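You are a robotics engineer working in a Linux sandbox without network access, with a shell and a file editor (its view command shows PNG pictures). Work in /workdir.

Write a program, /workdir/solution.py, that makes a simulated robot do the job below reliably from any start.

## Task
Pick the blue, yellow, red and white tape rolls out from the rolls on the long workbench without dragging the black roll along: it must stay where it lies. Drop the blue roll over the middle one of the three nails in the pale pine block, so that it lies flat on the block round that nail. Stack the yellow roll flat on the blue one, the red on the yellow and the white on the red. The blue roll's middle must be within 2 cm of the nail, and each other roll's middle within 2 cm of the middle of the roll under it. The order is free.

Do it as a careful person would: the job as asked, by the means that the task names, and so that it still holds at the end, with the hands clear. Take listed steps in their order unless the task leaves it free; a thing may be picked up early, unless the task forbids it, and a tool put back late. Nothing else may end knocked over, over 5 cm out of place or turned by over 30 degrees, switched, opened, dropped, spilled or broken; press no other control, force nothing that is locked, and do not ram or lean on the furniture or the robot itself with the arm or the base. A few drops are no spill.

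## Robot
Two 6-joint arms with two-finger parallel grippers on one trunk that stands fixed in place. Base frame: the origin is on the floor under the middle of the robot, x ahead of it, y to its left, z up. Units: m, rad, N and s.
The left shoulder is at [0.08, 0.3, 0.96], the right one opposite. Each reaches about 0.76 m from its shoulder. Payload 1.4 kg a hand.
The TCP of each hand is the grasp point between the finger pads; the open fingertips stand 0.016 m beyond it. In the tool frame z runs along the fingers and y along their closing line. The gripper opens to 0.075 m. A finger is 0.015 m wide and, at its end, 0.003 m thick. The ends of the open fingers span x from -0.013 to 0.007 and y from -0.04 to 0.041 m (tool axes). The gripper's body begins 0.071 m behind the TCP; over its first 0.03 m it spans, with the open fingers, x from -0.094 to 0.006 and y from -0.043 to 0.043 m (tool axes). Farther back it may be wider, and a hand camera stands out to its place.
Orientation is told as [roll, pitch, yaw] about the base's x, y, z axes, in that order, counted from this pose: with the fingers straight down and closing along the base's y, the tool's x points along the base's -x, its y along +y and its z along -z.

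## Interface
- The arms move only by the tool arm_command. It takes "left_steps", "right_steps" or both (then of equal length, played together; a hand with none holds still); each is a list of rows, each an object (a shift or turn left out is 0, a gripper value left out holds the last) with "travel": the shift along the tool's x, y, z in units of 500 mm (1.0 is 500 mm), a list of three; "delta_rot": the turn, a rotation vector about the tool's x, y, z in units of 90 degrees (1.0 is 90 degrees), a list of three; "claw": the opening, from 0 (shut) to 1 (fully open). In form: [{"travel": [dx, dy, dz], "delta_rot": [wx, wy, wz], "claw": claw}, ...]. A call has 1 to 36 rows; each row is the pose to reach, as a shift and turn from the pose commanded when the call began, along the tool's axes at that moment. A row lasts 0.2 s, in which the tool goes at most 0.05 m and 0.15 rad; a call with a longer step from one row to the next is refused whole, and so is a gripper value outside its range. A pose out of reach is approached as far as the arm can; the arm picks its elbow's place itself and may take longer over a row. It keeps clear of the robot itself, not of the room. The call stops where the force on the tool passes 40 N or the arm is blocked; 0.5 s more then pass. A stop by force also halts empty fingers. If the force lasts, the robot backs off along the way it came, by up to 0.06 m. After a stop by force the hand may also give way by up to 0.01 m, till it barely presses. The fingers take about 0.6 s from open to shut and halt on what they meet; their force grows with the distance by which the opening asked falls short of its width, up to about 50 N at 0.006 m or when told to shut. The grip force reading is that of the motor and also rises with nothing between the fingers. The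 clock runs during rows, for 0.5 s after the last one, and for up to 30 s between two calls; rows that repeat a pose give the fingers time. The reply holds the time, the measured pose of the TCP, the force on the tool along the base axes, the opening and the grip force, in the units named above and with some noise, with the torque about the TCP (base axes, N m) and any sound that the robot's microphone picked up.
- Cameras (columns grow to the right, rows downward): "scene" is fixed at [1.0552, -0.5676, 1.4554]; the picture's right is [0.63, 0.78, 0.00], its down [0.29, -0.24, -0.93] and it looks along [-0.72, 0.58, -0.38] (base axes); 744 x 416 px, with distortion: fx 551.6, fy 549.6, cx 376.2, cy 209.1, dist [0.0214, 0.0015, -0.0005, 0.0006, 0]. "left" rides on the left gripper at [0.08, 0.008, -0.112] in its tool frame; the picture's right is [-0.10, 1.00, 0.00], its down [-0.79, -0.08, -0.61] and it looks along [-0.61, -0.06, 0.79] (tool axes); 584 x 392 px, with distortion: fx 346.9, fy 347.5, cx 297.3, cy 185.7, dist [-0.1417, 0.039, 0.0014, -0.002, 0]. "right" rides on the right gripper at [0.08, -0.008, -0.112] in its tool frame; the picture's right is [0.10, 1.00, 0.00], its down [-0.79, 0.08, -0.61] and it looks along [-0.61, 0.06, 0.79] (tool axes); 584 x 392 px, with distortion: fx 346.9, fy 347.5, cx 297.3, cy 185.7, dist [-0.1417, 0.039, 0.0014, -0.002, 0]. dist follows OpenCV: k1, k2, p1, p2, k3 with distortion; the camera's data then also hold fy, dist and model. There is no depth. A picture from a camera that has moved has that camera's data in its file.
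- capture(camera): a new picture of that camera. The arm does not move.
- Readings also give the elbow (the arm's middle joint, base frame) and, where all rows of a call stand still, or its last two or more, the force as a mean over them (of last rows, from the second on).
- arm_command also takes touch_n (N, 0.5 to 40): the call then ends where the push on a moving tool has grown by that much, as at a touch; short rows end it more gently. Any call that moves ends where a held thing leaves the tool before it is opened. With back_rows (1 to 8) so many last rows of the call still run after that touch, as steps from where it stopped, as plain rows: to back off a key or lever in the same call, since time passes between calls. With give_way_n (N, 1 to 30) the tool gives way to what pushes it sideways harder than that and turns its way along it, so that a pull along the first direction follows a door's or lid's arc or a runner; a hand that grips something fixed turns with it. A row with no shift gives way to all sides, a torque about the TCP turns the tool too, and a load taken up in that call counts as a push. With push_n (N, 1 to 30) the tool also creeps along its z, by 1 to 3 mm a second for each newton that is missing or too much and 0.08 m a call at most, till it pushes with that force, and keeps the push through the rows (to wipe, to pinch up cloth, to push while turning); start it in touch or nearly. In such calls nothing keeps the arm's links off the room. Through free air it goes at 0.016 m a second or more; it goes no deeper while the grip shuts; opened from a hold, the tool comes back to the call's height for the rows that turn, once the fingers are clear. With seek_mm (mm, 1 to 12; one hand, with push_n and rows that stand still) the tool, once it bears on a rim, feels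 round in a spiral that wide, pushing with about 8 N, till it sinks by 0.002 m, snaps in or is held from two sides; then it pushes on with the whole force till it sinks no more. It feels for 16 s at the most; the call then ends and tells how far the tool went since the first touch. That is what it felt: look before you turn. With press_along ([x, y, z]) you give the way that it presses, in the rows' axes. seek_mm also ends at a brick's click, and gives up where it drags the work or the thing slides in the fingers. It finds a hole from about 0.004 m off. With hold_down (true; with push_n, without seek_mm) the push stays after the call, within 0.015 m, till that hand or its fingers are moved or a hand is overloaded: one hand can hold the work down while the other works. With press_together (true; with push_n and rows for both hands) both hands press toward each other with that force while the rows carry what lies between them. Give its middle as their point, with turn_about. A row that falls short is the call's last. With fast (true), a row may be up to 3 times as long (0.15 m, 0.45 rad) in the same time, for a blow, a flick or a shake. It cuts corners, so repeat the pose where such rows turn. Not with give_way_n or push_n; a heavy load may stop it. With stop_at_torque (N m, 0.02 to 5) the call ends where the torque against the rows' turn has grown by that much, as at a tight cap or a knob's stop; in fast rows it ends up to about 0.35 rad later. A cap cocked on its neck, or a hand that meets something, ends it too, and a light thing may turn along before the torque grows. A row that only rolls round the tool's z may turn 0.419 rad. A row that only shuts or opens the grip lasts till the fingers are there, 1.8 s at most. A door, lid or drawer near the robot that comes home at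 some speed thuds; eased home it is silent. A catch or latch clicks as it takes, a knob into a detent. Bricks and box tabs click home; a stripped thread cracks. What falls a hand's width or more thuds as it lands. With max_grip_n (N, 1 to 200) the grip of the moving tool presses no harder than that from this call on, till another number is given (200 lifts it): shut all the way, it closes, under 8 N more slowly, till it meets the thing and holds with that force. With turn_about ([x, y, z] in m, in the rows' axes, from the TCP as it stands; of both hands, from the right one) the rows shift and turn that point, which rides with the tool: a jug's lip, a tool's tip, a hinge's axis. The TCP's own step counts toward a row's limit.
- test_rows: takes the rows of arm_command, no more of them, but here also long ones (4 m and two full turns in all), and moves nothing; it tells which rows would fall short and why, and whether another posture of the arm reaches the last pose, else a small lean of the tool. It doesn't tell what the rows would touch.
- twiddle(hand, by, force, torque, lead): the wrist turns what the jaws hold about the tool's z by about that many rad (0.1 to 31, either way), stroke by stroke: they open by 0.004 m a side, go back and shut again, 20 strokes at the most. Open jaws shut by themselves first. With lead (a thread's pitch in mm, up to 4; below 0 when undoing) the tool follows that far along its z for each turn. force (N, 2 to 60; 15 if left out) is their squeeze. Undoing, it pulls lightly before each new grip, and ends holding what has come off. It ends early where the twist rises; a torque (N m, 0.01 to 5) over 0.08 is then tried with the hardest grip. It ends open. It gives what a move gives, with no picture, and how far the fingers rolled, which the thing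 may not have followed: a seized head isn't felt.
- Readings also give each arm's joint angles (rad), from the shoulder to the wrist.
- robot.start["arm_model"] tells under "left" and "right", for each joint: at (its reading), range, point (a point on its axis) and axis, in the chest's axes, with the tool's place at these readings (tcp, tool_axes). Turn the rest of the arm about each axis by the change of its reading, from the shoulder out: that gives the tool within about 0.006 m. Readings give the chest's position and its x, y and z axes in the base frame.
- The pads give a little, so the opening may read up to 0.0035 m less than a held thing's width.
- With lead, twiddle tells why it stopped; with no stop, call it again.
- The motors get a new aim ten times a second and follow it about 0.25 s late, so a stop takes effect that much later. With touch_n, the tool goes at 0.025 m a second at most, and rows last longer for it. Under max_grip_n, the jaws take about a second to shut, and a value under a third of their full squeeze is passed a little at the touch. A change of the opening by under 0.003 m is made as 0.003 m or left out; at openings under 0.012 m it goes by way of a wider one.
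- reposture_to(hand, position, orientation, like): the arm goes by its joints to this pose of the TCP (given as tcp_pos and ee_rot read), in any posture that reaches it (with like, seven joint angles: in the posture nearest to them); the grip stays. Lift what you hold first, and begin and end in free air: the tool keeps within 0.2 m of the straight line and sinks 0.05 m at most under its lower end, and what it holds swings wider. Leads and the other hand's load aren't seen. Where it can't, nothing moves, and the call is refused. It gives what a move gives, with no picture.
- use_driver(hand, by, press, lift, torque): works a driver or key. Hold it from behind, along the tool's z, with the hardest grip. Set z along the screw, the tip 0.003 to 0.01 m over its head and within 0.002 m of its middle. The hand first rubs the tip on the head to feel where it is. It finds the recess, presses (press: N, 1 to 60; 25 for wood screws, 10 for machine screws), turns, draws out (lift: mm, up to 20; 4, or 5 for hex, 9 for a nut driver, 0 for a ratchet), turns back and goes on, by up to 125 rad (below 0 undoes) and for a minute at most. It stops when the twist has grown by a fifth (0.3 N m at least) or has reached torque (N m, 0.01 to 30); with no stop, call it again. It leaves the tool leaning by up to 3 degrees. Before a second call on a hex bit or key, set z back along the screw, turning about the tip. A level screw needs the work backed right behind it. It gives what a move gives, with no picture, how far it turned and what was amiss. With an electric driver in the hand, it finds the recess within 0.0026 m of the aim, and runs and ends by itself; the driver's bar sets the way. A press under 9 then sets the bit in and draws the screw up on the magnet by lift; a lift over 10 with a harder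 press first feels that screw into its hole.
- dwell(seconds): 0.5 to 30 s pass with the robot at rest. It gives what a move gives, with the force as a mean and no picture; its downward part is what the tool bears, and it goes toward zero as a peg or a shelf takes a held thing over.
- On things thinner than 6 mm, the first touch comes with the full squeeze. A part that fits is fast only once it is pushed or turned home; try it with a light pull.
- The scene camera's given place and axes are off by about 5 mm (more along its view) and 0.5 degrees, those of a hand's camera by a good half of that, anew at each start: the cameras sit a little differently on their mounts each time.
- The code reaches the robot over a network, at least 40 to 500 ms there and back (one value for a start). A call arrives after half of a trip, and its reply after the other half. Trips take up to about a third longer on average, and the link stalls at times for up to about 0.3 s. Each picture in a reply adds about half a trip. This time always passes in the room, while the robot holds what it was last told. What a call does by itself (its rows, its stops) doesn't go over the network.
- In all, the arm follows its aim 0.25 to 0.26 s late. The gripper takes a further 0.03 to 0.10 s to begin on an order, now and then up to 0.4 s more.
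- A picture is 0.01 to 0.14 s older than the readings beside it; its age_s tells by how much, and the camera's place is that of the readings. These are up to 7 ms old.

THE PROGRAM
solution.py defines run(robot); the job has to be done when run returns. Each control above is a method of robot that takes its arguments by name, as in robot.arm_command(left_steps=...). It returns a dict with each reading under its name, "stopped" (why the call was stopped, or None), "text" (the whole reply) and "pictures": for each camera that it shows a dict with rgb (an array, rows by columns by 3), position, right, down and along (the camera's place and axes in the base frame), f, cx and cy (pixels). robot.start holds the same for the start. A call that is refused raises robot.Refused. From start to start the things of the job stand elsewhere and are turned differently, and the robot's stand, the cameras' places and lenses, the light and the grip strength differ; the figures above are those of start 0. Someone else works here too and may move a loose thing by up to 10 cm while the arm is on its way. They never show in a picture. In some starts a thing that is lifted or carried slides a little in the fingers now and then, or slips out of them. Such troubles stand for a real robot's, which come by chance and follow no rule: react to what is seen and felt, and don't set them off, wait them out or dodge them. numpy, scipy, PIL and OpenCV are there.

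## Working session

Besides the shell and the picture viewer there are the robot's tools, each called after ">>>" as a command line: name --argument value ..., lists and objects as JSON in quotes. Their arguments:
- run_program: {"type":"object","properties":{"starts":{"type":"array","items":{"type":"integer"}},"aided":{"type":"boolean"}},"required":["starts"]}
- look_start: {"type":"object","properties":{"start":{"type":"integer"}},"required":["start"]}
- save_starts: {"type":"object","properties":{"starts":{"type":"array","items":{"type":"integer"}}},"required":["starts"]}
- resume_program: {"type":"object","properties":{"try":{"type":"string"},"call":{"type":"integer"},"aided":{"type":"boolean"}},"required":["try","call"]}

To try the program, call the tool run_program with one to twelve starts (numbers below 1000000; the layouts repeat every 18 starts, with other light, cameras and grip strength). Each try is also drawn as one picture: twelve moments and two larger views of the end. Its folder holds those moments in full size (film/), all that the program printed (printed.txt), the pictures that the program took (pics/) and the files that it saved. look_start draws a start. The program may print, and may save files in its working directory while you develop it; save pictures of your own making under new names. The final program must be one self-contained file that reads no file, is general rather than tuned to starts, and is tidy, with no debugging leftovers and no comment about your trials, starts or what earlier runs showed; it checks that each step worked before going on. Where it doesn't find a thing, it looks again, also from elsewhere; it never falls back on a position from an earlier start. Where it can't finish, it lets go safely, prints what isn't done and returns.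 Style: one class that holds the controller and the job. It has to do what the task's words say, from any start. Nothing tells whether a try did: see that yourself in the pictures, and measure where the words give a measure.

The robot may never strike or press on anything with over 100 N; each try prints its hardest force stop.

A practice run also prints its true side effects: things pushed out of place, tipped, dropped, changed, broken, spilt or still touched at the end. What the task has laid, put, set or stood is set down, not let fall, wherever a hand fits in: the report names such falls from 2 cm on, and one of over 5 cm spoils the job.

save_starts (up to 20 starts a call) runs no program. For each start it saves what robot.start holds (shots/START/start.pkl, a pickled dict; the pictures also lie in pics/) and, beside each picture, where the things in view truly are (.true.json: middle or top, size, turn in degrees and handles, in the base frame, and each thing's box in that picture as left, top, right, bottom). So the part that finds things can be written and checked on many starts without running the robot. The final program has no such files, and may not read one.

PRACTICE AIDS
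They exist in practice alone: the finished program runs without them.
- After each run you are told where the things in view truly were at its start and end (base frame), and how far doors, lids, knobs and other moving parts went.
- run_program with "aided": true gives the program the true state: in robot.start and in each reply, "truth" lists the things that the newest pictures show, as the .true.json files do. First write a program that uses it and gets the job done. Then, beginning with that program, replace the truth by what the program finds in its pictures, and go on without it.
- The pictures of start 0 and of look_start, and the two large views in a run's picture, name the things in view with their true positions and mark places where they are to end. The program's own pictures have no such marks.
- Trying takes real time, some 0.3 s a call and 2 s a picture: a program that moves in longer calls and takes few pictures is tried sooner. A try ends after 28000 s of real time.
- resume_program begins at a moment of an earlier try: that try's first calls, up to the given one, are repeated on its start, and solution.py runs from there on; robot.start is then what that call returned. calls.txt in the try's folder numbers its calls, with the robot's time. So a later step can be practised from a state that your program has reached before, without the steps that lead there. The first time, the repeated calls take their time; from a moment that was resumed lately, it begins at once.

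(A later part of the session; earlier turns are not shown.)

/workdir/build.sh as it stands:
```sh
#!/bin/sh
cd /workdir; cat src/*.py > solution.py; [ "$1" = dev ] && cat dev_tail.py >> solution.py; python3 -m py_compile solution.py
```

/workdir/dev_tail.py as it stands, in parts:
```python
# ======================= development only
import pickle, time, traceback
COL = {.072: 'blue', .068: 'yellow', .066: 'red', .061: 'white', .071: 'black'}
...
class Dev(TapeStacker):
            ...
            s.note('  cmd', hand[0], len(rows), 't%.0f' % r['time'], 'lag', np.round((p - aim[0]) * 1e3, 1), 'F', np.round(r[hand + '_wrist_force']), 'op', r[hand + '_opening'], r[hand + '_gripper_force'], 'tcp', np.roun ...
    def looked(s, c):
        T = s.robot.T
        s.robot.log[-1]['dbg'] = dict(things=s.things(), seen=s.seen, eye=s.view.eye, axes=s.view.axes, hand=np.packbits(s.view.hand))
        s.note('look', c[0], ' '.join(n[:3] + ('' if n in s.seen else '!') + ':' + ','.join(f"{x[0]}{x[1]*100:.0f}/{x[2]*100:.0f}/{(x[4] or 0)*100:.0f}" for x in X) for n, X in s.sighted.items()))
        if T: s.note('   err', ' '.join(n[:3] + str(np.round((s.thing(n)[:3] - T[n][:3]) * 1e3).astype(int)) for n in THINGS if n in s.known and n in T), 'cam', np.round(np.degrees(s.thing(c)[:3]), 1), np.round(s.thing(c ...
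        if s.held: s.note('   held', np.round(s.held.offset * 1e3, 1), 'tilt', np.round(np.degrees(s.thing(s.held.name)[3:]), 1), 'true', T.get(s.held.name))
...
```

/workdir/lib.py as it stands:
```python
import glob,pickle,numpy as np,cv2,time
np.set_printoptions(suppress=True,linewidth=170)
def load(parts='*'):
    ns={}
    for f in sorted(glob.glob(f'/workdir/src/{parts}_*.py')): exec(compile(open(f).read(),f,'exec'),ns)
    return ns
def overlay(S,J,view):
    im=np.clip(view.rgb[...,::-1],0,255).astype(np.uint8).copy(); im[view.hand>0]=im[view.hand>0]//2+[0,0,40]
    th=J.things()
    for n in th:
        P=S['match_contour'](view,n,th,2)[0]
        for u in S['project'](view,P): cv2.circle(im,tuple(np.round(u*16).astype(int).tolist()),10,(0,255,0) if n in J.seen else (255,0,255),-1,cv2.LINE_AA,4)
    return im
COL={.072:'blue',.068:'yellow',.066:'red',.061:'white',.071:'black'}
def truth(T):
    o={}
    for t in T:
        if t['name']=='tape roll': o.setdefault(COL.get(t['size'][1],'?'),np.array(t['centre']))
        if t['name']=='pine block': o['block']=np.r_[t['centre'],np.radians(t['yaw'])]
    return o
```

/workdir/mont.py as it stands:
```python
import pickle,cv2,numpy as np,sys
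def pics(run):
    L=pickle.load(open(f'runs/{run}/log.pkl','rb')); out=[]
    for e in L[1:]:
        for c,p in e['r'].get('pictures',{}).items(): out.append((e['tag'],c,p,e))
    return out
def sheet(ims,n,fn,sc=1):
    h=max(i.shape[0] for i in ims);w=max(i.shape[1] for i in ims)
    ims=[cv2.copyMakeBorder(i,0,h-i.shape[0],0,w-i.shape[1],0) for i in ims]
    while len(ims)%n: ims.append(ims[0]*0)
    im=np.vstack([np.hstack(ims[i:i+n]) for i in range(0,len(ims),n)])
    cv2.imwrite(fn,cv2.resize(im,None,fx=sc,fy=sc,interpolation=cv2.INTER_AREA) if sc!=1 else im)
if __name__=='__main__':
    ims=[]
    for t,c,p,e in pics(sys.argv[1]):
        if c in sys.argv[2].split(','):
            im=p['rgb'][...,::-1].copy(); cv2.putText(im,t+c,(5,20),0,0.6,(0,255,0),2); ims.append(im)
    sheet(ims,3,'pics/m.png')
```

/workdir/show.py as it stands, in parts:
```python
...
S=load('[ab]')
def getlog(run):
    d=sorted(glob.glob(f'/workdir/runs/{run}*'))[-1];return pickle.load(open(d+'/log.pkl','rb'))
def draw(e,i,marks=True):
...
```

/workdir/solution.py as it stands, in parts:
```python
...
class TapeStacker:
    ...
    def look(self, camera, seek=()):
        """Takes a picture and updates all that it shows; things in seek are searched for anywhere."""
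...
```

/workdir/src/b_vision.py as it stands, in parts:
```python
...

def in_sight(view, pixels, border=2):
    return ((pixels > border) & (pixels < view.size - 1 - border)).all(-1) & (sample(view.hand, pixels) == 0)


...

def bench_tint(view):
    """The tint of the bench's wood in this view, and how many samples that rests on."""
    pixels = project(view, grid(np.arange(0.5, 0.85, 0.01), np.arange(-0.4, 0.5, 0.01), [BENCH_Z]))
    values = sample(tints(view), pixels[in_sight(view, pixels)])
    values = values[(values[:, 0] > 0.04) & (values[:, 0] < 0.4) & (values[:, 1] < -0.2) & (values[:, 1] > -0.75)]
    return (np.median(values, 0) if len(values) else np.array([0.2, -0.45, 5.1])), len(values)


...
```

```bash
cd /workdir; cat show.py; grep -v "cmd \|travel" runs/011_start2/notes.txt | grep -n -A45 "plan white" | head -70 | cut -c1-230
```

```text
from lib import *
from mont import sheet
import sys,os
S=load('[ab]')
def getlog(run):
    d=sorted(glob.glob(f'/workdir/runs/{run}*'))[-1];return pickle.load(open(d+'/log.pkl','rb'))
def draw(e,i,marks=True):
    c,p=list(e['r']['pictures'].items())[0];v=S['make_view'](p);im=np.ascontiguousarray(p['rgb'][...,::-1])
    if 'dbg' in e and marks:
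        d=e['dbg'];v.eye,v.axes=d['eye'],d['axes'];v.hand=np.unpackbits(d['hand'])[:v.hand.size].reshape(v.hand.shape)
        v.colours={n:v.pale for n in S['RADIUS']}
        for n in set(d['things'])-{'bench'}:
            try: P=S['match_contour'](v,n,d['things'],2,1)[0]
            except Exception: continue
            for u in S['project'](v,P): cv2.circle(im,tuple(np.round(u*16).astype(int).tolist()),16,(0,255,0) if n in d['seen'] else (255,0,255),-1,cv2.LINE_AA,4)
    cv2.putText(im,f'{i}{c[0]}',(5,385),0,0.8,(0,255,255),2);return im[:392,-584:]
if __name__=='__main__':
    L=getlog(sys.argv[1]);idx=[i for i,e in enumerate(L) if e['f']=='capture']
    if len(sys.argv)>2:
        a=sys.argv[2];idx=[i for i in idx if int(a.split('-')[0])<=i<=int(a.split('-')[1])] if '-' in a else [int(x) for x in a.split(',')]
    n=3 if len(idx)<=9 else 4
    sheet([draw(L[i],i) for i in idx[:16]],min(n,len(idx)),'pics/m.png',float(sys.argv[3]) if len(sys.argv)>3 else (.8 if n==3 else .65))
171:[150] plan white right [53. 34.] None 0.98 0.98
172-[152] look r blo:u100/30/42,e58/30/70 blu:u100/32/94 yel:u100/38/95 red:u100/30/88 whi:u100/100/69,e44/100/69,n43/100/64 bla:u100/85/83
173-[152]    err blo[0 1 0] blu[-1  2  1] yel[-1  1  1] red[-1  1  1] whi[-3  2  0] bla[-3  2  0] cam [ 2.1 -0.2  1. ] [-3. -6. -3.]
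174-[154] look r blo:u100/46/68 whi:u100/100/68,e31/100/0,n34/100/63 bla:u100/74/76
175-[154]    err blo[-1  1  0] blu[-1  2  1] yel[-1  1  1] red[-1  1  1] whi[-3  2  0] bla[-3  2  0] cam [ 2.2 -0.2  1. ] [-3. -6. -3.]
176-[157] look r blo:u100/33/52,e35/33/52 whi:u100/100/67,e34/100/0,n32/100/62 bla:u100/68/80
177-[157]    err blo[-1  0  0] blu[-2  2  1] yel[-1  1  1] red[-1  1  1] whi[-3  2  0] bla[-3  2  0] cam [ 2.2 -0.2  1. ] [-4. -5. -4.]
178-[160] look r blo:u100/27/42,e26/27/41 whi!:u100/100/50,e16/100/0,n12/100/0 bla:u100/57/59,e14/57/0,n15/57/0
179-[160]    err blo[-1  0  0] blu[-2  2  1] yel[-1  1  1] red[-1  1  1] whi[-3  2  0] bla[-3  2  0] cam [ 2.2 -0.2  1. ] [-4. -4. -4.]
180-[160] SETBACK the white roll isn't where it was
181-[163] look r blo:u100/43/57 whi:u100/100/69,e31/100/0,n33/100/63 bla:u100/77/81
182-[163]    err blo[-1  0  0] blu[-2  2  1] yel[-1  1  1] red[-1  1  1] whi[-3  2  0] bla[-3  2  0] cam [ 2.3 -0.2  1. ] [-4. -4. -4.]
183:[163] plan white right [53. 34.] None 0.98 0.98
184-[165] look r blo:u100/32/66 blu:u100/28/95 whi:u100/100/68,e39/100/0,n33/100/64 bla:u100/85/84
185-[165]    err blo[-1  0  0] blu[-2  2  1] yel[-1  1  1] red[-1  1  1] whi[-3  2  0] bla[-3  2  0] cam [2.2 0.  1. ] [-4. -3. -4.]
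186-[167] look r blo:u100/33/69 whi:u100/100/68,e34/100/0,n36/100/63 bla:u100/84/83
187-[167]    err blo[-1  0  0] blu[-2  2  1] yel[-1  1  1] red[-1  1  1] whi[-3  2  0] bla[-3  2  0] cam [2.2 0.  0.9] [-4. -3. -3.]
188-[169] look r blo:u100/36/55 whi:u100/100/67,e36/100/0,n34/100/63 bla:u100/68/88
189-[169]    err blo[-1  0  0] blu[-1  2  1] yel[-1  2  1] red[-1  2  1] whi[-3  2  0] bla[-3  2  0] cam [ 2.2 -0.   0.9] [-4. -4. -4.]
190-[171] look r blo:u100/27/46,e24/27/47 whi!:u100/100/55,e9/100/0,n9/100/0 bla!:u100/58/44,e30/58/45,n33/58/43
191-[171]    err blo[-1  0  0] blu[-2  2  1] yel[-1  2  1] red[-1  2  1] whi[-3  2  0] bla[-3  2  0] cam [ 2.2 -0.1  0.9] [-4. -4. -4.]
192-[171] SETBACK the white roll isn't where it was
193-[174] look r blo:u100/44/57 whi:u100/100/68,e33/100/0,n34/100/63 bla:u100/79/79
194-[174]    err blo[-1  0  0] blu[-2  2  1] yel[-1  1  1] red[-1  1  1] whi[-3  2  0] bla[-3  2  0] cam [ 2.2 -0.1  0.9] [-4. -4. -4.]
195:[174] plan white right [53. 34.] None 0.98 0.98
196-[176] look r blo:u100/32/66 blu:u100/31/95 yel:u100/27/84 whi:u100/100/68,e40/100/68,n40/100/63 bla:u100/84/83
197-[176]    err blo[-1  0  0] blu[-2  2  1] yel[-1  2  1] red[-1  1  1] whi[-3  2  0] bla[-3  2  0] cam [ 2.2 -0.2  0.9] [-4. -4. -4.]
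198-[178] look r blo:u100/33/64 whi:u100/100/68,e37/100/0,n36/100/62 bla:u100/84/81
199-[178]    err blo[-1  0  0] blu[-1  2  1] yel[-1  2  1] red[-1  2  1] whi[-3  2  0] bla[-3  2  0] cam [ 2.2 -0.2  0.9] [-3. -5. -3.]
200-[181] look r blo:u100/36/56 whi:u100/100/67,e33/100/0,n36/100/62 bla:u100/73/76
201-[181]    err blo[-1  1  0] blu[-1  2  1] yel[-1  2  1] red[-1  2  1] whi[-3  2  0] bla[-3  2  0] cam [ 2.2 -0.3  0.9] [-3. -5. -4.]
202-[183] look r blo:u100/26/47,e24/26/48 whi!:u100/100/52,e8/100/0,n8/100/0 bla!:u100/53/49,e12/53/0,n21/53/0
203-[183]    err blo[-1  1  0] blu[-1  2  1] yel[-1  2  1] red[-1  2  1] whi[-3  2  0] bla[-3  2  0] cam [ 2.2 -0.3  0.9] [-4. -5. -4.]
204-[183] SETBACK the white roll isn't where it was
205-[186] look r blo:u100/44/56 whi:u100/100/67,e31/100/0,n32/100/63 bla:u100/76/83
206-[186]    err blo[0 1 0] blu[-1  2  1] yel[-1  2  1] red[-1  2  1] whi[-3  2  0] bla[-3  2  0] cam [ 2.2 -0.3  0.9] [-3. -5. -4.]
207:[186] plan white right [53. 34.] None 0.98 0.98
208-[188] look r blo:u100/33/63 blu:u100/30/95 whi:u100/100/70,e39/100/0,n39/100/65 bla:u100/84/83
209-[188]    err blo[0 1 0] blu[-1  2  1] yel[-1  2  1] red[-1  2  1] whi[-3  2  0] bla[-3  2  0] cam [ 2.2 -0.   0.9] [-3. -5. -4.]
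210-[190] look r blo:u100/33/68 whi:u100/100/68,e33/100/0,n30/100/63 bla:u100/84/82
211-[190]    err blo[0 1 0] blu[-1  2  1] yel[-1  2  1] red[-1  2  1] whi[-3  2  0] bla[-3  2  0] cam [ 2.2 -0.1  0.8] [-3. -5. -3.]
212-[192] look r blo:u100/36/55 whi:u100/100/66,e35/100/0,n32/100/64 bla:u100/69/85
213-[192]    err blo[0 1 0] blu[-1  2  1] yel[-1  2  1] red[-1  2  1] whi[-3  2  0] bla[-4  2  0] cam [ 2.2 -0.1  0.9] [-3. -5. -4.]
214-[194] look r whi!:u100/100/53,e10/100/0,n13/100/0 bla!:u100/61/44,e29/61/45,n29/61/0
215-[194]    err blo[0 1 0] blu[-1  2  1] yel[-1  2  1] red[-1  2  1] whi[-3  2  0] bla[-4  2  0] cam [ 2.2 -0.1  0.9] [-3. -5. -4.]
216-[194] SETBACK the white roll isn't where it was
217-[197] look r blo:u100/44/57 whi:u100/100/68,e31/100/0,n34/100/63 bla:u100/80/82
218-[197]    err blo[0 1 0] blu[-1  2  1] yel[-1  2  1] red[-1  2  1] whi[-3  2  0] bla[-4  2  0] cam [ 2.2 -0.1  0.9] [-3. -5. -4.]
219:[197] plan white right [53. 34.] None 0.98 0.98
220-[199] look r blo:u100/32/63 blu:u100/31/95 whi:u100/100/70,e41/100/70,n41/100/64 bla:u100/84/82
221-[199]    err blo[0 1 0] blu[-1  2  1] yel[0 2 1] red[-1  2  1] whi[-3  2  0] bla[-4  2  0] cam [2.2 0.1 0.9] [-4. -5. -4.]
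222-[201] look r blo:u100/33/67 whi:u100/100/68,e30/100/0,n34/100/63 bla:u100/84/83
223-[201]    err blo[0 1 0] blu[-1  2  1] yel[0 2 1] red[-1  2  1] whi[-3  2  0] bla[-4  2  0] cam [2.2 0.1 0.9] [-3. -5. -4.]
224-[203] look r blo:u100/36/56 whi:u100/100/69,e34/100/0,n35/100/64 bla:u100/68/82
225-[203]    err blo[0 1 0] blu[-1  2  1] yel[0 2 1] red[-1  2  1] whi[-3  2  0] bla[-4  2  0] cam [2.2 0.  0.9] [-3. -5. -4.]
226-[208] look r whi!:u100/100/53,e6/100/0,n6/100/0 bla!:u100/58/50,e23/58/0,n24/58/0
227-[208]    err blo[0 1 0] blu[-1  2  1] yel[0 2 1] red[-1  2  1] whi[-3  2  0] bla[-4  2  0] cam [2.2 0.  0.9] [-3. -5. -4.]
228-[208] SETBACK the white roll isn't where it was
229-[211] look r blo:u100/33/50,e32/33/50 whi:u100/100/68,e31/100/0,n36/100/63 bla:u100/84/81
230-[211]    err blo[0 1 0] blu[-1  2  1] yel[0 2 1] red[-1  2  1] whi[-3  2  0] bla[-4  2  0] cam [ 2.2 -0.   0.9] [-3. -6. -4.]
231:[211] plan white right [53. 34.] None 0.98 0.98
232-[213] look r blo:u100/33/60 blu:u100/31/93 whi:u100/100/69,e30/100/0,n30/100/63 bla:u100/84/82
233-[213]    err blo[0 1 0] blu[-1  2  1] yel[0 2 1] red[-1  2  1] whi[-3  2  0] bla[-4  2  0] cam [2.2 0.3 0.8] [-3. -5. -4.]
234-[215] look r blo:u100/32/68 whi:u100/100/68,e34/100/0,n36/100/63 bla:u100/84/84
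235-[215]    err blo[0 1 0] blu[-1  2  1] yel[0 2 1] red[-1  2  1] whi[-3  2  0] bla[-4  2  0] cam [2.2 0.2 0.8] [-3. -5. -4.]
236-[217] look r blo:u100/36/54,e38/36/55 whi:u100/100/68,e33/100/0,n36/100/63 bla:u100/67/70,e33/67/70,n32/67/31
237-[217]    err blo[0 1 0] blu[-1  2  1] yel[0 2 1] red[-1  2  1] whi[-3  2  0] bla[-4  2  0] cam [2.2 0.2 0.9] [-3. -5. -4.]
238-[219] look r whi!:u100/100/48,e20/100/0,n20/100/0 bla:u100/58/58,e22/58/0,n22/58/0
239-[219]    err blo[0 1 0] blu[-1  2  1] yel[0 2 1] red[-1  2  1] whi[-3  2  0] bla[-4  2  0] cam [2.2 0.2 0.9] [-3. -5. -4.]
240-[219] SETBACK the white roll isn't where it was
```

```bash
cd /workdir; python3 show.py 011_start2 152,157,160,171 1.0; python3 - <<'E'
import sys; sys.path.insert(0,'/workdir')
from show import *
L=getlog('011_start2')
sheet([draw(L[i],i,False) for i in (152,160)]+[draw(L[i],i) for i in (152,160)],2,'pics/m.png',1.0)
E
```

```text
(no output)
```

View /workdir/pics/m.png

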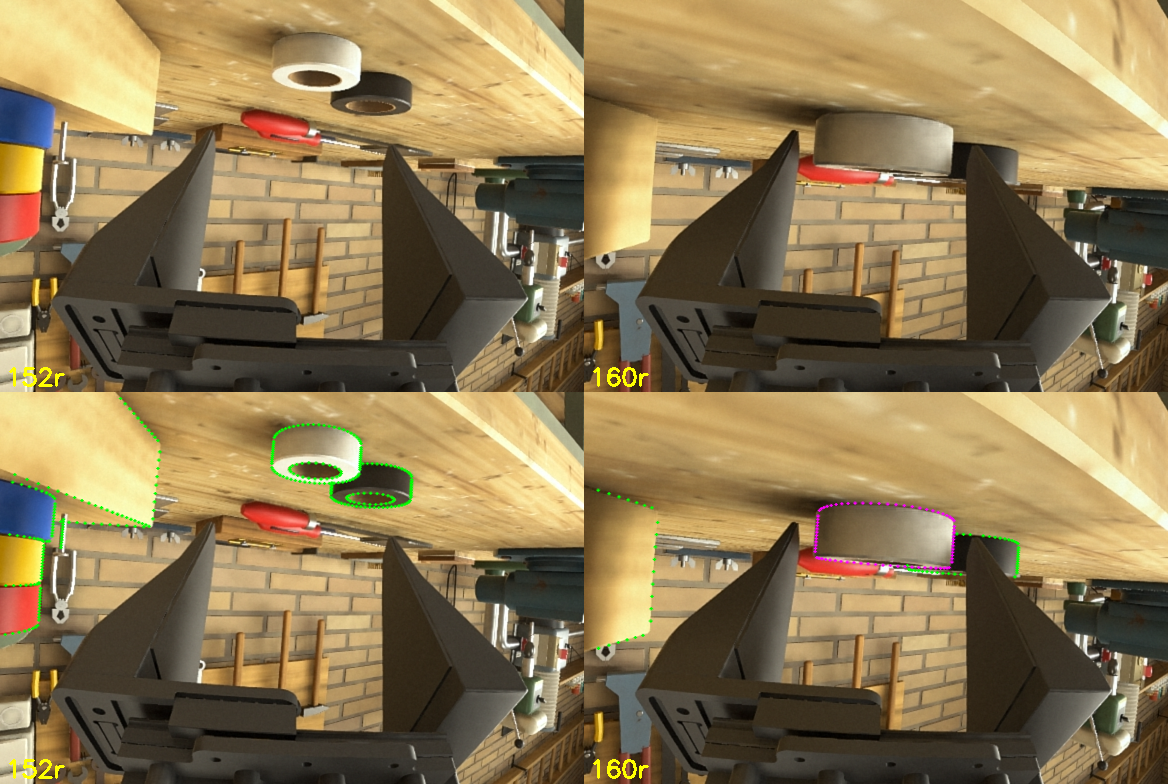

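```bash
cd /workdir; cat lib.py; cat > t_col.py <<'E'
from show import *
import collections
COL = {.072: 'blue', .068: 'yellow', .066: 'red', .061: 'white', .071: 'black'}
D=collections.defaultdict(list)
for d in sorted(glob.glob('runs/01[0-9]_start*')):
    L=pickle.load(open(d+'/log.pkl','rb'));wood={};k=0
    for i,e in enumerate(L):
        if 'dbg' not in e: continue
        c,p=list(e['r']['pictures'].items())[0];v=S['make_view'](p);g=e['dbg']
        v.eye,v.axes=g['eye'],g['axes'];v.hand=np.unpackbits(g['hand'])[:v.hand.size].reshape(v.hand.shape)
        t,n=S['bench_tint'](v)
        if c not in wood or (n>400 and v.eye[2]>1.01): wood[c]=t
        if i>230: break
        T=S['tints'](v);w=wood[c];th=g['things']
        for nm in S['RADIUS']:
            if nm not in th or not(nm in g['seen'] or (nm in('white','black') and i<200)): continue
            r=th[nm];f=S['unit']((v.eye-r[:3])*[1,1,0]);s=np.cross([0,0,1],f)
            a=np.radians(np.arange(-70,71,10));R=S['RADIUS'][nm]
            P=np.vstack([r[:3]+R*(np.outer(np.cos(a),f)+np.outer(np.sin(a),s))+[0,0,z] for z in(-.006,0,.006)])
            parts={'side':P}
            if v.eye[2]-r[2]>.05:
                a=np.radians(np.arange(0,360,20));parts['top']=r[:3]+(R+S['BORE'][nm])/2*(np.outer(np.cos(a),f)+np.outer(np.sin(a),s))+[0,0,.0095]
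            if r[2]<.945 and v.eye[2]>.945:
                a=np.radians(np.arange(-90,91,15));parts['wood']=r[:3]*[1,1,0]+(R+.005)*(np.outer(np.cos(a),f)+np.outer(np.sin(a),s))+[0,0,.93]
            for pn,P in parts.items():
                u=S['project'](v,P);ok=S['in_sight'](v,u)&~S['hidden'](P,v.eye,nm,th)
                x=S['sample'](T,u[ok])
                if len(x): D[(nm if pn!='wood' else 'wood',pn)].append(np.c_[x,np.tile(w,(len(x),1)),np.full(len(x),int(d.split('start')[1])),np.full(len(x),np.linalg.norm(v.eye-r[:3]))])
D={k:np.vstack(v) for k,v in D.items()};pickle.dump(D,open('col.pkl','wb'))
q=[1,5,25,50,75,95,99]
for k,x in D.items():
    if k[0] in('white','black','wood'):
        print(k,len(x),'\n  light',np.round(np.percentile(x[:,2]-x[:,5],q),2),'\n  ratio',np.round(np.percentile((x[:,1]-x[:,0])/np.minimum(x[:,4]-x[:,3],-.35),q),2))
import matplotlib;matplotlib.use('Agg');import matplotlib.pyplot as plt
fig,ax=plt.subplots(1,2,figsize=(13,6))
for k,c in((('wood','wood'),'orange'),(('white','side'),'c'),(('white','top'),'b'),(('black','side'),'k'),(('black','top'),'gray'),(('yellow','side'),'g')):
    x=D[k][::3];ax[0].plot((x[:,1]-x[:,0])/np.minimum(x[:,4]-x[:,3],-.35),x[:,2]-x[:,5],'.',ms=1.5,c=c);ax[1].plot(x[:,1]-x[:,4],x[:,0]-x[:,3],'.',ms=1.5,c=c)
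plt.tight_layout();plt.savefig('pics/m.png',dpi=80)
E
python3 t_col.py
```

```text
import glob,pickle,numpy as np,cv2,time
np.set_printoptions(suppress=True,linewidth=170)
def load(parts='*'):
    ns={}
    for f in sorted(glob.glob(f'/workdir/src/{parts}_*.py')): exec(compile(open(f).read(),f,'exec'),ns)
    return ns
def overlay(S,J,view):
    im=np.clip(view.rgb[...,::-1],0,255).astype(np.uint8).copy(); im[view.hand>0]=im[view.hand>0]//2+[0,0,40]
    th=J.things()
    for n in th:
        P=S['match_contour'](view,n,th,2)[0]
        for u in S['project'](view,P): cv2.circle(im,tuple(np.round(u*16).astype(int).tolist()),10,(0,255,0) if n in J.seen else (255,0,255),-1,cv2.LINE_AA,4)
    return im
COL={.072:'blue',.068:'yellow',.066:'red',.061:'white',.071:'black'}
def truth(T):
    o={}
    for t in T:
        if t['name']=='tape roll': o.setdefault(COL.get(t['size'][1],'?'),np.array(t['centre']))
        if t['name']=='pine block': o['block']=np.r_[t['centre'],np.radians(t['yaw'])]
    return o
('white', 'side') 17029 
  light [-0.7  -0.5  -0.12  0.17  0.32  0.46  0.56] 
  ratio [-0.12 -0.01  0.09  0.22  0.54  0.96  1.1 ]
('white', 'top') 3993 
  light [-0.23 -0.03  0.25  0.32  0.38  0.46  0.51] 
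  ratio [-0.12 -0.05  0.04  0.16  0.24  0.46  0.74]
('wood', 'wood') 7893 
  light [-1.26 -0.92 -0.49 -0.23 -0.07  0.07  0.15] 
  ratio [0.48 0.71 0.85 0.94 1.05 1.31 1.48]
('black', 'side') 12265 
  light [-1.74 -1.55 -1.27 -1.05 -0.83 -0.48 -0.12] 
  ratio [-0.12  0.08  0.3   0.48  0.65  1.06  1.4 ]
('black', 'top') 4122 
  light [-1.26 -1.15 -1.02 -0.88 -0.76 -0.59 -0.07] 
  ratio [0.03 0.18 0.37 0.48 0.6  0.94 1.36]Traceback (most recent call last):
  File "/workdir/t_col.py", line 34, in <module>
    import matplotlib;matplotlib.use('Agg');import matplotlib.pyplot as plt
    ^^^^^^^^^^^^^^^^^
ModuleNotFoundError: No module named 'matplotlib'
```

```bash
cd /workdir; cat > t_col2.py <<'E'
import pickle,numpy as np,cv2
D=pickle.load(open('col.pkl','rb'))
ims=[]
for mode in (0,1):
    im=np.full((600,600,3),255,np.uint8)
    for k,c in((('wood','wood'),(0,160,255)),(('black','side'),(0,0,0)),(('black','top'),(120,120,120)),(('white','side'),(255,180,0)),(('white','top'),(255,0,0))):
        x=D[k][::2]
        r=(x[:,1]-x[:,0])/np.minimum(x[:,4]-x[:,3],-.35) if mode==0 else (x[:,1]-x[:,4])*1.5+.3
        u=((r+.3)*300).astype(int).clip(0,599);v=((.7-(x[:,2]-x[:,5]))*230).astype(int).clip(0,599)
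        im[v,u]=c
    for r in np.arange(0,1.6,.25): cv2.putText(im,'%.2f'%r,(int((r+.3)*300),595),0,.4,(0,0,255));im[:,int((r+.3)*300)][::6]=0
    for l in np.arange(-1.75,.6,.25): cv2.putText(im,'%.2f'%l,(0,int((.7-l)*230)),0,.4,(0,0,255));im[int((.7-l)*230)][::6]=0
    ims.append(im)
cv2.imwrite('pics/m.png',np.hstack(ims))
x=D[('white','side')]
for s in np.unique(x[:,6]):
    y=x[x[:,6]==s];b=D[('black','side')];b=b[b[:,6]==s]
    print(int(s),len(y),'wood',np.round(np.median(y[:,3:6],0),2),'white light',np.round(np.percentile(y[:,2]-y[:,5],[2,10,50]),2),'ratio',np.round(np.percentile((y[:,1]-y[:,0])/np.minimum(y[:,4]-y[:,3],-.35),[50,90,98]),2),'black',np.round(np.percentile(b[:,2]-b[:,5],[50,90,98]),2))
E
python3 t_col2.py
```

```text
0 1593 wood [ 0.2  -0.41  5.12] white light [-0.52 -0.27  0.24] ratio [0.15 0.72 0.92] black [-1.14 -0.67 -0.49]
1 1948 wood [ 0.24 -0.48  5.09] white light [-0.59 -0.31  0.27] ratio [0.25 0.78 0.97] black [-0.98 -0.49 -0.26]
2 3029 wood [ 0.18 -0.44  5.21] white light [-0.79 -0.56 -0.1 ] ratio [0.51 1.01 1.12] black [-1.09 -0.53 -0.16]
3 1307 wood [ 0.13 -0.37  5.21] white light [-0.5  -0.22  0.28] ratio [0.   0.73 1.05] black [-0.98 -0.63 -0.47]
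4 1916 wood [ 0.27 -0.43  5.1 ] white light [-0.55 -0.29  0.27] ratio [0.18 0.83 0.98] black [-0.98 -0.55 -0.34]
5 1942 wood [ 0.24 -0.45  5.19] white light [-0.47 -0.23  0.23] ratio [0.19 0.51 0.79] black [-1.04 -0.69 -0.44]
6 2063 wood [ 0.12 -0.33  5.25] white light [-0.52 -0.33  0.05] ratio [0.25 0.91 1.07] black [-0.99 -0.44 -0.02]
7 1930 wood [ 0.18 -0.42  5.17] white light [-0.56 -0.27  0.22] ratio [0.17 0.67 0.98] black [-1.13 -0.7  -0.51]
16 1301 wood [ 0.2  -0.45  5.32] white light [-0.68 -0.38  0.08] ratio [0.23 0.78 0.99] black [-1.14 -0.81 -0.63]
```

View /workdir/pics/m.png

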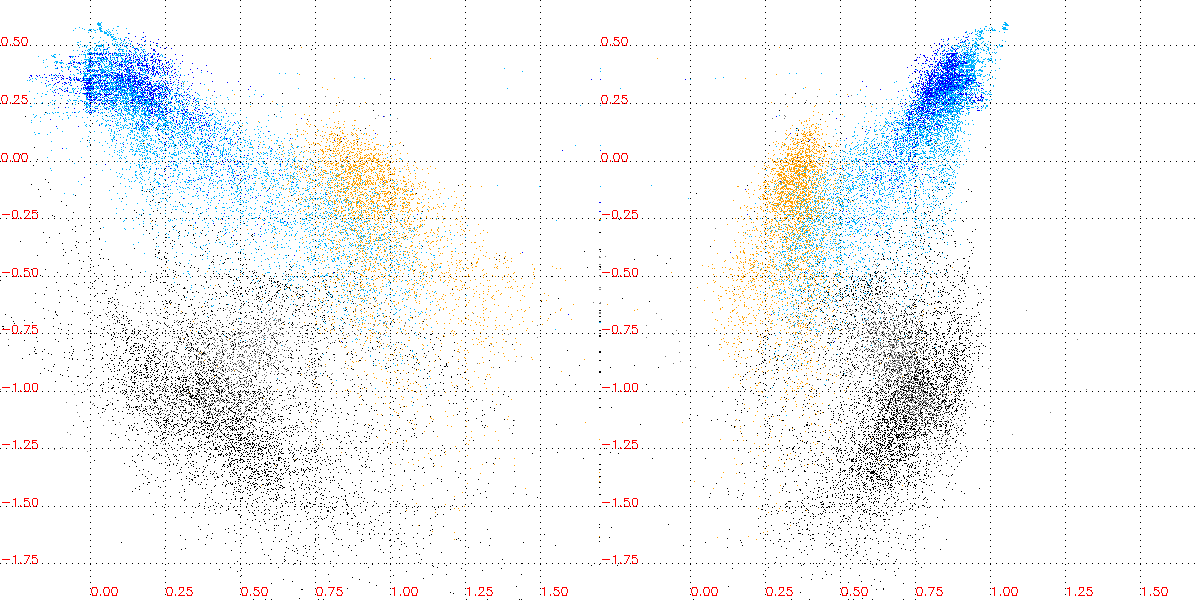

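```bash
cd /workdir; for s in 1 2 4 5 6 7; do echo == $s; grep -v "cmd \|travel" runs/011_start$s/notes.txt | grep -B3 "SETBACK" | grep -v "^--" | cut -c1-200 | head -$([ $s = 2 ] && echo 12 || ([ $s = 5 ] && echo 36 || echo 12)); done
```

```text
== 1
[41]    err blo[4 0 0] blu[3 1 0] yel[5 1 0] red[5 2 0] whi[4 2 0] bla[5 2 0] cam [ 0.1  1.2 -2.8] [-0.  3. -1.]
[44] look l blo:u100/77/44,e104/77/44 blu:u100/46/56,e33/46/57,n40/46/85 yel:u100/100/90 red:u100/30/90 whi:u100/40/90 bla:u100/69/70,e71/69/70,n71/69/64
[44]    err blo[4 0 0] blu[ 10 -25   1] yel[5 1 0] red[5 1 0] whi[4 2 0] bla[5 2 0] cam [ 0.1  0.9 -2.8] [ 1.  4. -1.]
[44] SETBACK the blue one has moved
[51]    err blo[ 4 -1  0] blu[ 4 -4  0] yel[6 0 0] red[5 1 0] whi[4 1 0] bla[5 2 0] cam [-0.   1.  -2.9] [ 1.  3. -1.]
[53] look l blo:u100/70/42,e93/70/42 blu:u100/46/71,e38/46/71,n43/46/84 yel:u100/100/88 red:u100/29/94 whi:u100/40/90 bla:u100/74/73,e80/74/73,n80/74/66
[53]    err blo[ 4 -1  0] blu[ 11 -29   2] yel[6 0 0] red[5 1 0] whi[4 1 0] bla[5 2 0] cam [ 0.1  0.8 -2.8] [ 1.  3. -1.]
[53] SETBACK the blue one has moved
[130]    err blo[ 4 -2  0] blu[ 3 -1  1] yel[ 3 -1  1] red[2 0 1] whi[ 2  0 -1] bla[ 5  0 -1] cam [ 1.2  0.1 -1.6] [ 3.  0. -3.]
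[132] look l blo:u100/32/53,e37/32/51 whi!:u100/100/50,e28/100/0,n37/100/38 bla:u100/68/56,e35/68/56,n51/68/42
[132]    err blo[ 4 -2  0] blu[ 3 -1  1] yel[ 3 -1  1] red[2 0 1] whi[ 3  0 -1] bla[ 5  0 -1] cam [ 1.2 -0.1 -1.4] [ 4.  0. -3.]
[132] SETBACK the white roll isn't where it was
== 2
[30] look r blu:u100/68/78 blo!:u100/72/44,e67/72/44 yel:u100/50/91 red:u100/42/71,e3/42/0,n13/42/0 whi!:u100/40/47,e9/40/0
[30]    err blo[0 4 0] blu[-1  4  0] yel[-2  6  0] red[-2  6  0] whi[-3  5  0] bla[-3  5  0] cam [1.8 0.4 1.3] [-3.  0. -4.]
[30]    held [ 5.7  0.2 11.5] tilt [0.3 0.1] true [  0.605  -0.117   1.007 169.      1.   ]
[30] SETBACK the block one isn't where it was
[91] plan red left [ 53. -21.] [ 0.56810504 -0.02100763  0.9395     -0.         -0.        ] 0.63 0.5
[93] look l blo:u100/39/50,e38/39/43 blu:u100/68/65,e85/68/66,n98/68/84 yel:u100/77/86 red:u100/66/96 whi:u100/81/89 bla:u100/61/65,e31/61/65,n31/61/62
[93]    err blo[1 3 0] blu[ 21 -36  -1] yel[-2  2  0] red[-3  2  0] whi[-3  3  0] bla[-4  3  0] cam [ 0.3 -1.5  2.3] [ 6.  5. -1.]
[93] SETBACK the blue one has moved
[96] plan yellow right [48. 19.] [ 0.56932373 -0.26474681  0.9395     -0.         -0.        ] 0.99 0.84
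[99] look r blo!:u100/26/50,e31/26/50 blu:u100/57/3,e55/57/81 yel:u100/100/85 red:u100/81/94 whi:u100/100/77 bla:u100/87/79
[99]    err blo[1 2 0] blu[-3  1  0] yel[-1  2 -1] red[-3  3  0] whi[-3  2  0] bla[-3  2  0] cam [1.5 0.  1.4] [-3. -4. -2.]
[99] SETBACK the blue one has moved
== 4
[32] look l blu:u100/70/87 blo!:u100/31/40,e32/31/39
[32]    err blo[-1  2  0] blu[-4  6  2] yel[-1  4  1] red[ 1  5 -1] whi[-1  4  1] bla[-3  4  1] cam [ 1.7 -1.   2.5] [ 4.  6. -5.]
[32]    held [10.3  0.8  4.5] tilt [-0.3 -0.4] true [  0.564  -0.069   1.    156.      1.   ]
[32] SETBACK the block one isn't where it was
[170]    err blo[0 1 0] blu[-2  2  1] yel[-2  3  1] red[-2  3  1] whi[0 2 1] bla[-1  3  0] cam [ 0.6  0.4 -0.4] [-6.  6. -1.]
[173] look r whi!:u100/100/53,e38/100/0,n57/100/54 bla:u100/65/66,e26/65/0,n27/65/0
[173]    err blo[0 1 0] blu[-2  2  1] yel[-2  3  1] red[-2  3  1] whi[0 2 1] bla[-1  3  0] cam [ 0.6  0.4 -0.5] [-6.  6. -1.]
[173] SETBACK the white roll isn't where it was
[178]    err blo[0 1 0] blu[29 -9  3] yel[-2  3  1] red[-2  2  1] whi[-2  2  1] bla[-1  3  0] cam [ 0.3  0.4 -0.2] [-6.  5.  1.]
[180] look r blu:u100/39/4,e39/39/75 yel:u100/39/94 red:u100/100/89 whi:u100/52/92 bla:u100/98/78
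[180]    err blo[0 1 0] blu[-1  2  2] yel[-1  2  1] red[-1  2  1] whi[-1  2  1] bla[-1  3  0] cam [ 0.3  0.4 -0.2] [-6.  5.  1.]
[180] SETBACK the blue one has moved
== 5
[64] plan red left [ 50. -21.] [0.57708782 0.21756333 0.9395     0.         0.        ] 0.66 0.45
[67] look l blo!:u100/62/33,e47/62/34 blu:u100/70/65,e70/70/65,n99/70/89 yel:u100/100/87 red:u100/65/94 whi:u100/100/87 bla:u100/80/78
[67]    err blo[4 1 0] blu[ 12 -14  -1] yel[4 1 1] red[4 1 1] whi[3 1 1] bla[2 1 1] cam [-0.2 -0.1  0.5] [-3.  4.  1.]
[67] SETBACK the blue one has moved
[70] plan yellow right [53. 19.] [ 0.60455128 -0.28974499  0.9395     -0.         -0.        ] 0.98 0.82
[73] look r blo:u100/37/65 blu:u100/34/7,e54/34/80 yel:u100/100/95 red:u100/34/88 whi:u100/47/91 bla:u100/66/77
[73]    err blo[4 0 0] blu[3 0 1] yel[4 0 0] red[4 1 0] whi[3 1 0] bla[3 1 1] cam [ 0.   2.4 -1.6] [  3. -10.  -1.]
[73] SETBACK the blue one has moved
[76] plan red left [ 50. -21.] [0.57708068 0.2161367  0.9395     0.         0.        ] 0.58 0.43
[79] look l blo!:u100/61/37,e48/61/37 blu:u100/69/70,e82/69/69,n82/69/83 yel:u100/100/91 red:u100/66/97 whi:u100/93/90 bla:u100/74/75,e52/74/75,n52/74/69
[79]    err blo[4 0 0] blu[  9 -10  -2] yel[4 0 0] red[4 1 0] whi[3 1 0] bla[3 1 1] cam [-0.1 -0.4  0.4] [-3.  4.  1.]
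[79] SETBACK the blue one has moved
[130]    err blo[5 0 0] blu[4 0 0] yel[4 0 1] red[4 2 0] whi[4 1 0] bla[2 1 0] cam [-0.4 -0.3  0.4] [-3.  4. -1.]
[132] look l red!:u100/45/28,e30/45/36,n48/45/54 whi:u100/96/84 bla:u100/61/75,e68/61/75,n67/61/25
[132]    err blo[5 0 0] blu[4 0 0] yel[5 1 1] red[3 2 0] whi[4 1 0] bla[2 1 0] cam [-0.4 -0.3  0.4] [-3.  3. -1.]
[132] SETBACK the red roll isn't where it was
[135] plan red left [ 53. -21.] [0.57707622 0.21524306 0.9395     0.         0.        ] 0.72 0.45
[137] look l blo!:u100/61/32,e61/61/32 blu:u100/100/71,e94/100/73,n100/100/75 yel:u100/100/88 red:u100/66/97 whi:u100/100/85 bla:u100/79/75
[137]    err blo[6 0 0] blu[ 10 -11   0] yel[5 0 0] red[6 0 0] whi[ 6 -1  0] bla[5 0 0] cam [-0.3 -0.9  0.4] [-1.  1. -1.]
[137] SETBACK the blue one has moved
[230]    err blo[ 7 -1  0] blu[ 5 -1  1] yel[ 6 -1  1] red[ 6 -2  1] whi[ 5 -1  1] bla[5 0 1] cam [ 0.3  2.8 -2.1] [  4. -11.  -4.]
[232] look r blo!:u100/26/24,e22/26/25 whi!:u100/100/44,e49/100/43,n49/100/29 bla:u100/46/86
[232]    err blo[ 7 -1  0] blu[ 5 -1  1] yel[ 6 -1  1] red[ 6 -2  1] whi[ 5 -1  1] bla[5 0 1] cam [ 0.3  2.8 -2.2] [  4. -11.  -4.]
[232] SETBACK the white roll isn't where it was
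[239]    err blo[ 6 -2  0] blu[ 5 -1  1] yel[ 6 -1  1] red[ 6 -1  1] whi[ 7 -1  0] bla[ 5 -1  1] cam [ 0.4  2.7 -2.2] [  5. -11.  -4.]
[242] look r blo:u100/34/51,e55/34/51 whi:u100/100/77 bla:u100/72/64,e39/72/65,n49/72/71
[242]    err blo[ 7 -1  0] blu[ 6 -1  1] yel[ 7 -1  1] red[ 6 -1  1] whi[6 0 1] bla[29 21 -3] cam [ 0.3  2.7 -2.2] [  5. -10.  -4.]
[242] SETBACK the black one has moved
[251]    err blo[ 7 -1  0] blu[ 6 -1  1] yel[ 7 -1  1] red[ 6 -1  1] whi[7 0 1] bla[ 6 -1  1] cam [ 0.4  2.5 -2.3] [ 6. -9. -4.]
[253] look r blo!:u100/25/22,e27/25/27 whi!:u100/100/48,e51/100/49,n51/100/52 bla:u100/43/86
[253]    err blo[ 7 -1  0] blu[ 6 -1  1] yel[ 7 -1  1] red[ 6 -1  1] whi[7 0 1] bla[ 6 -1  1] cam [ 0.4  2.5 -2.3] [ 6. -9. -4.]
[253] SETBACK the white roll isn't where it was
[262]    err blo[ 7 -1  0] blu[ 6 -1  1] yel[ 7 -1  1] red[ 6 -1  1] whi[8 0 1] bla[ 7 -1  1] cam [ 0.4  2.3 -2.3] [ 6. -8. -4.]
[264] look r blo!:u100/27/32,e31/27/32 whi!:u100/100/49,e47/100/49,n45/100/41 bla:u100/46/91
[264]    err blo[ 7 -1  0] blu[ 6 -1  1] yel[ 7 -1  1] red[ 6 -1  1] whi[8 0 1] bla[7 0 1] cam [ 0.4  2.3 -2.3] [ 6. -9. -4.]
[264] SETBACK the white roll isn't where it was
== 6
[175]    err blo[-2 -4  0] blu[ 0 -2  1] yel[ 0 -3  1] red[ 0 -2  1] whi[ 3 -4  1] bla[ 1 -2  0] cam [-2.2  0.2  1.2] [ 1. -2.  0.]
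[177] look r whi!:u100/100/54,e16/100/0,n28/100/0 bla!:u100/58/52,e5/58/0,n14/58/0
[177]    err blo[-2 -4  0] blu[ 0 -2  1] yel[ 0 -3  1] red[ 0 -2  1] whi[ 3 -4  1] bla[ 1 -2  0] cam [-2.2  0.2  1.2] [ 1. -2.  0.]
[177] SETBACK the white roll isn't where it was
== 7
[109]    err blo[ 0 -1  0] blu[ 0 -2  0] yel[-1 -1  0] red[-2  0  0] whi[0 0 0] bla[0 1 0] cam [-0.4  0.1 -1.2] [ 0. -4.  1.]
[112] look l blo!:u100/65/38,e60/65/38 blu:u100/65/90 yel:u100/65/69,e72/65/69,n83/65/89 red:u100/27/71,e64/27/71 whi:u100/100/89 bla:u100/60/69,e33/60/67,n35/60/64
[112]    err blo[ 0 -2  0] blu[ 0 -2  0] yel[ 13 -39   2] red[-2  0  0] whi[ 0 -1  0] bla[0 0 0] cam [-0.4  0.1 -1.2] [ 1. -5.  1.]
[112] SETBACK the yellow one has moved
[144] plan red right [45. 20.] [ 0.522      -0.20757788  0.9395     -0.         -0.        ] 0.92 0.78
[147] look r blu!:u100/30/52,e40/30/52 yel:u100/62/5,e51/62/79 red:u100/100/92 whi:u100/55/80 bla:u100/96/78
[147]    err blo[ 0 -3  0] blu[ 0 -3  1] yel[ 0 -3  1] red[-1 -3  1] whi[-1 -1  1] bla[-1 -1  1] cam [ 0.3  0.2 -0. ] [-3. -4.  4.]
[147] SETBACK the yellow one has moved
```

```bash
cd /workdir; cat > crop.py <<'E'
from show import *
# usage: crop.py run:idx:name ...
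ims=[]
for a in sys.argv[1:]:
    r,i,n=a.split(':');L=getlog(r);e=L[int(i)]
    c,p=list(e['r']['pictures'].items())[0];v=S['make_view'](p);d=e['dbg'];v.eye,v.axes=d['eye'],d['axes']
    u=S['project'](v,d['things'][n][:3]);u=np.clip(u,[100,70],[484,322]).astype(int)
    both=[cv2.resize(draw(e,int(i),m)[u[1]-70:u[1]+70,u[0]-100:u[0]+100],None,fx=1.5,fy=1.5) for m in (False,True)]
    ims.append(np.vstack(both))
sheet(ims,min(4,len(ims)),'pics/m.png',1)
E
python3 crop.py 011_start1:44:blue 011_start2:93:blue 011_start5:67:blue 011_start7:112:yellow 011_start5:132:red 011_start5:232:white 011_start5:242:black 011_start2:30:block
```

```text
(no output)
```

View /workdir/pics/m.png

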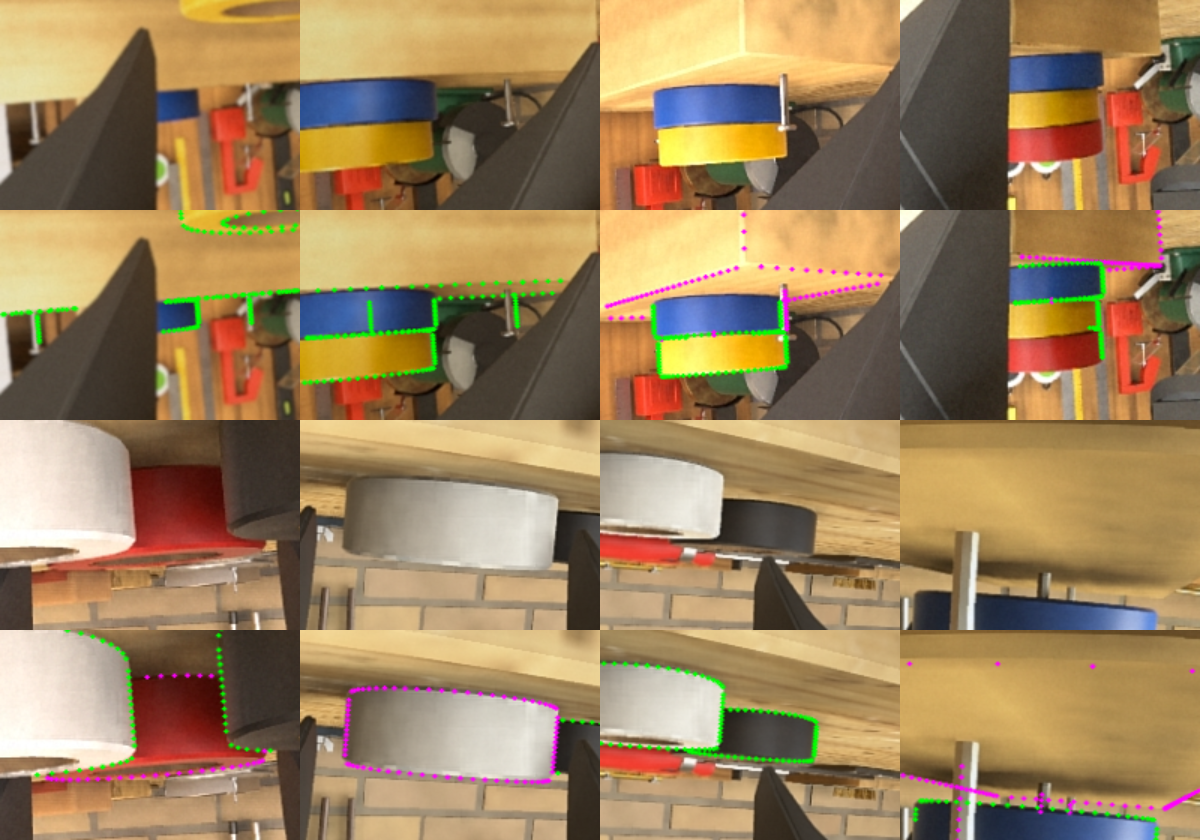

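```bash
cd /workdir; mkdir -p old; python3 - <<'E'
s=open('dev_tail.py').read()
s=s.replace("    def looked(s, c):","""    def look(s, camera, seek=()):
        snap = copy.deepcopy({k: v for k, v in s.__dict__.items() if k not in ('robot', 'view', 'out', 'mount_views', 'reading', 'sighted', 'seen')})
        seek = set(seek); r = super().look(camera, seek); snap['mount'] = dict(s.mount)
        s.robot.log[-1]['snap'] = (snap, camera, seek, dict(s.robot.T)); return r
    def looked(s, c):""").replace("import pickle, time","import copy, pickle, time")
open('dev_tail.py','w').write(s)
E
./build.sh dev; cp solution.py old/sol_011.py
cat > resnap.py <<'E'
import sys,pickle,glob,os,io,contextlib
from multiprocessing import Pool
def go(d):
    ns={};exec(compile(open('/workdir/old/sol_011.py').read(),'old','exec'),ns)
    L=pickle.load(open(d+'/log.pkl','rb'))
    class R:
        Refused=OSError;start=L[0]['r'];i=0
        def __getattr__(s,f):
            def call(**k):
                R.i+=1;assert L[R.i]['f']==f,(R.i,f);return L[R.i]['r']
            return call
    os.makedirs(d+'/re',exist_ok=True);os.chdir(d+'/re')
    with contextlib.redirect_stdout(io.StringIO()): ns['run'](R())
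    os.replace('log.pkl','../log.pkl');return d,R.i,len(L)
print(Pool(4).map(go,sorted(glob.glob('/workdir/runs/01[01]_start*'))))
E
nproc; OMP_NUM_THREADS=1 python3 resnap.py; df -h /workdir | tail -1; du -sh runs
```

```text
2
[('/workdir/runs/010_start0', 172, 173), ('/workdir/runs/010_start16', 132, 133), ('/workdir/runs/010_start3', 126, 127), ('/workdir/runs/011_start1', 166, 167), ('/workdir/runs/011_start2', 462, 463), ('/workdir/runs/011_start4', 207, 208), ('/workdir/runs/011_start5', 412, 413), ('/workdir/runs/011_start6', 209, 210), ('/workdir/runs/011_start7', 173, 174)]
/dev/vda        252G  3.1G   79G   4% /
1.7G	runs
```

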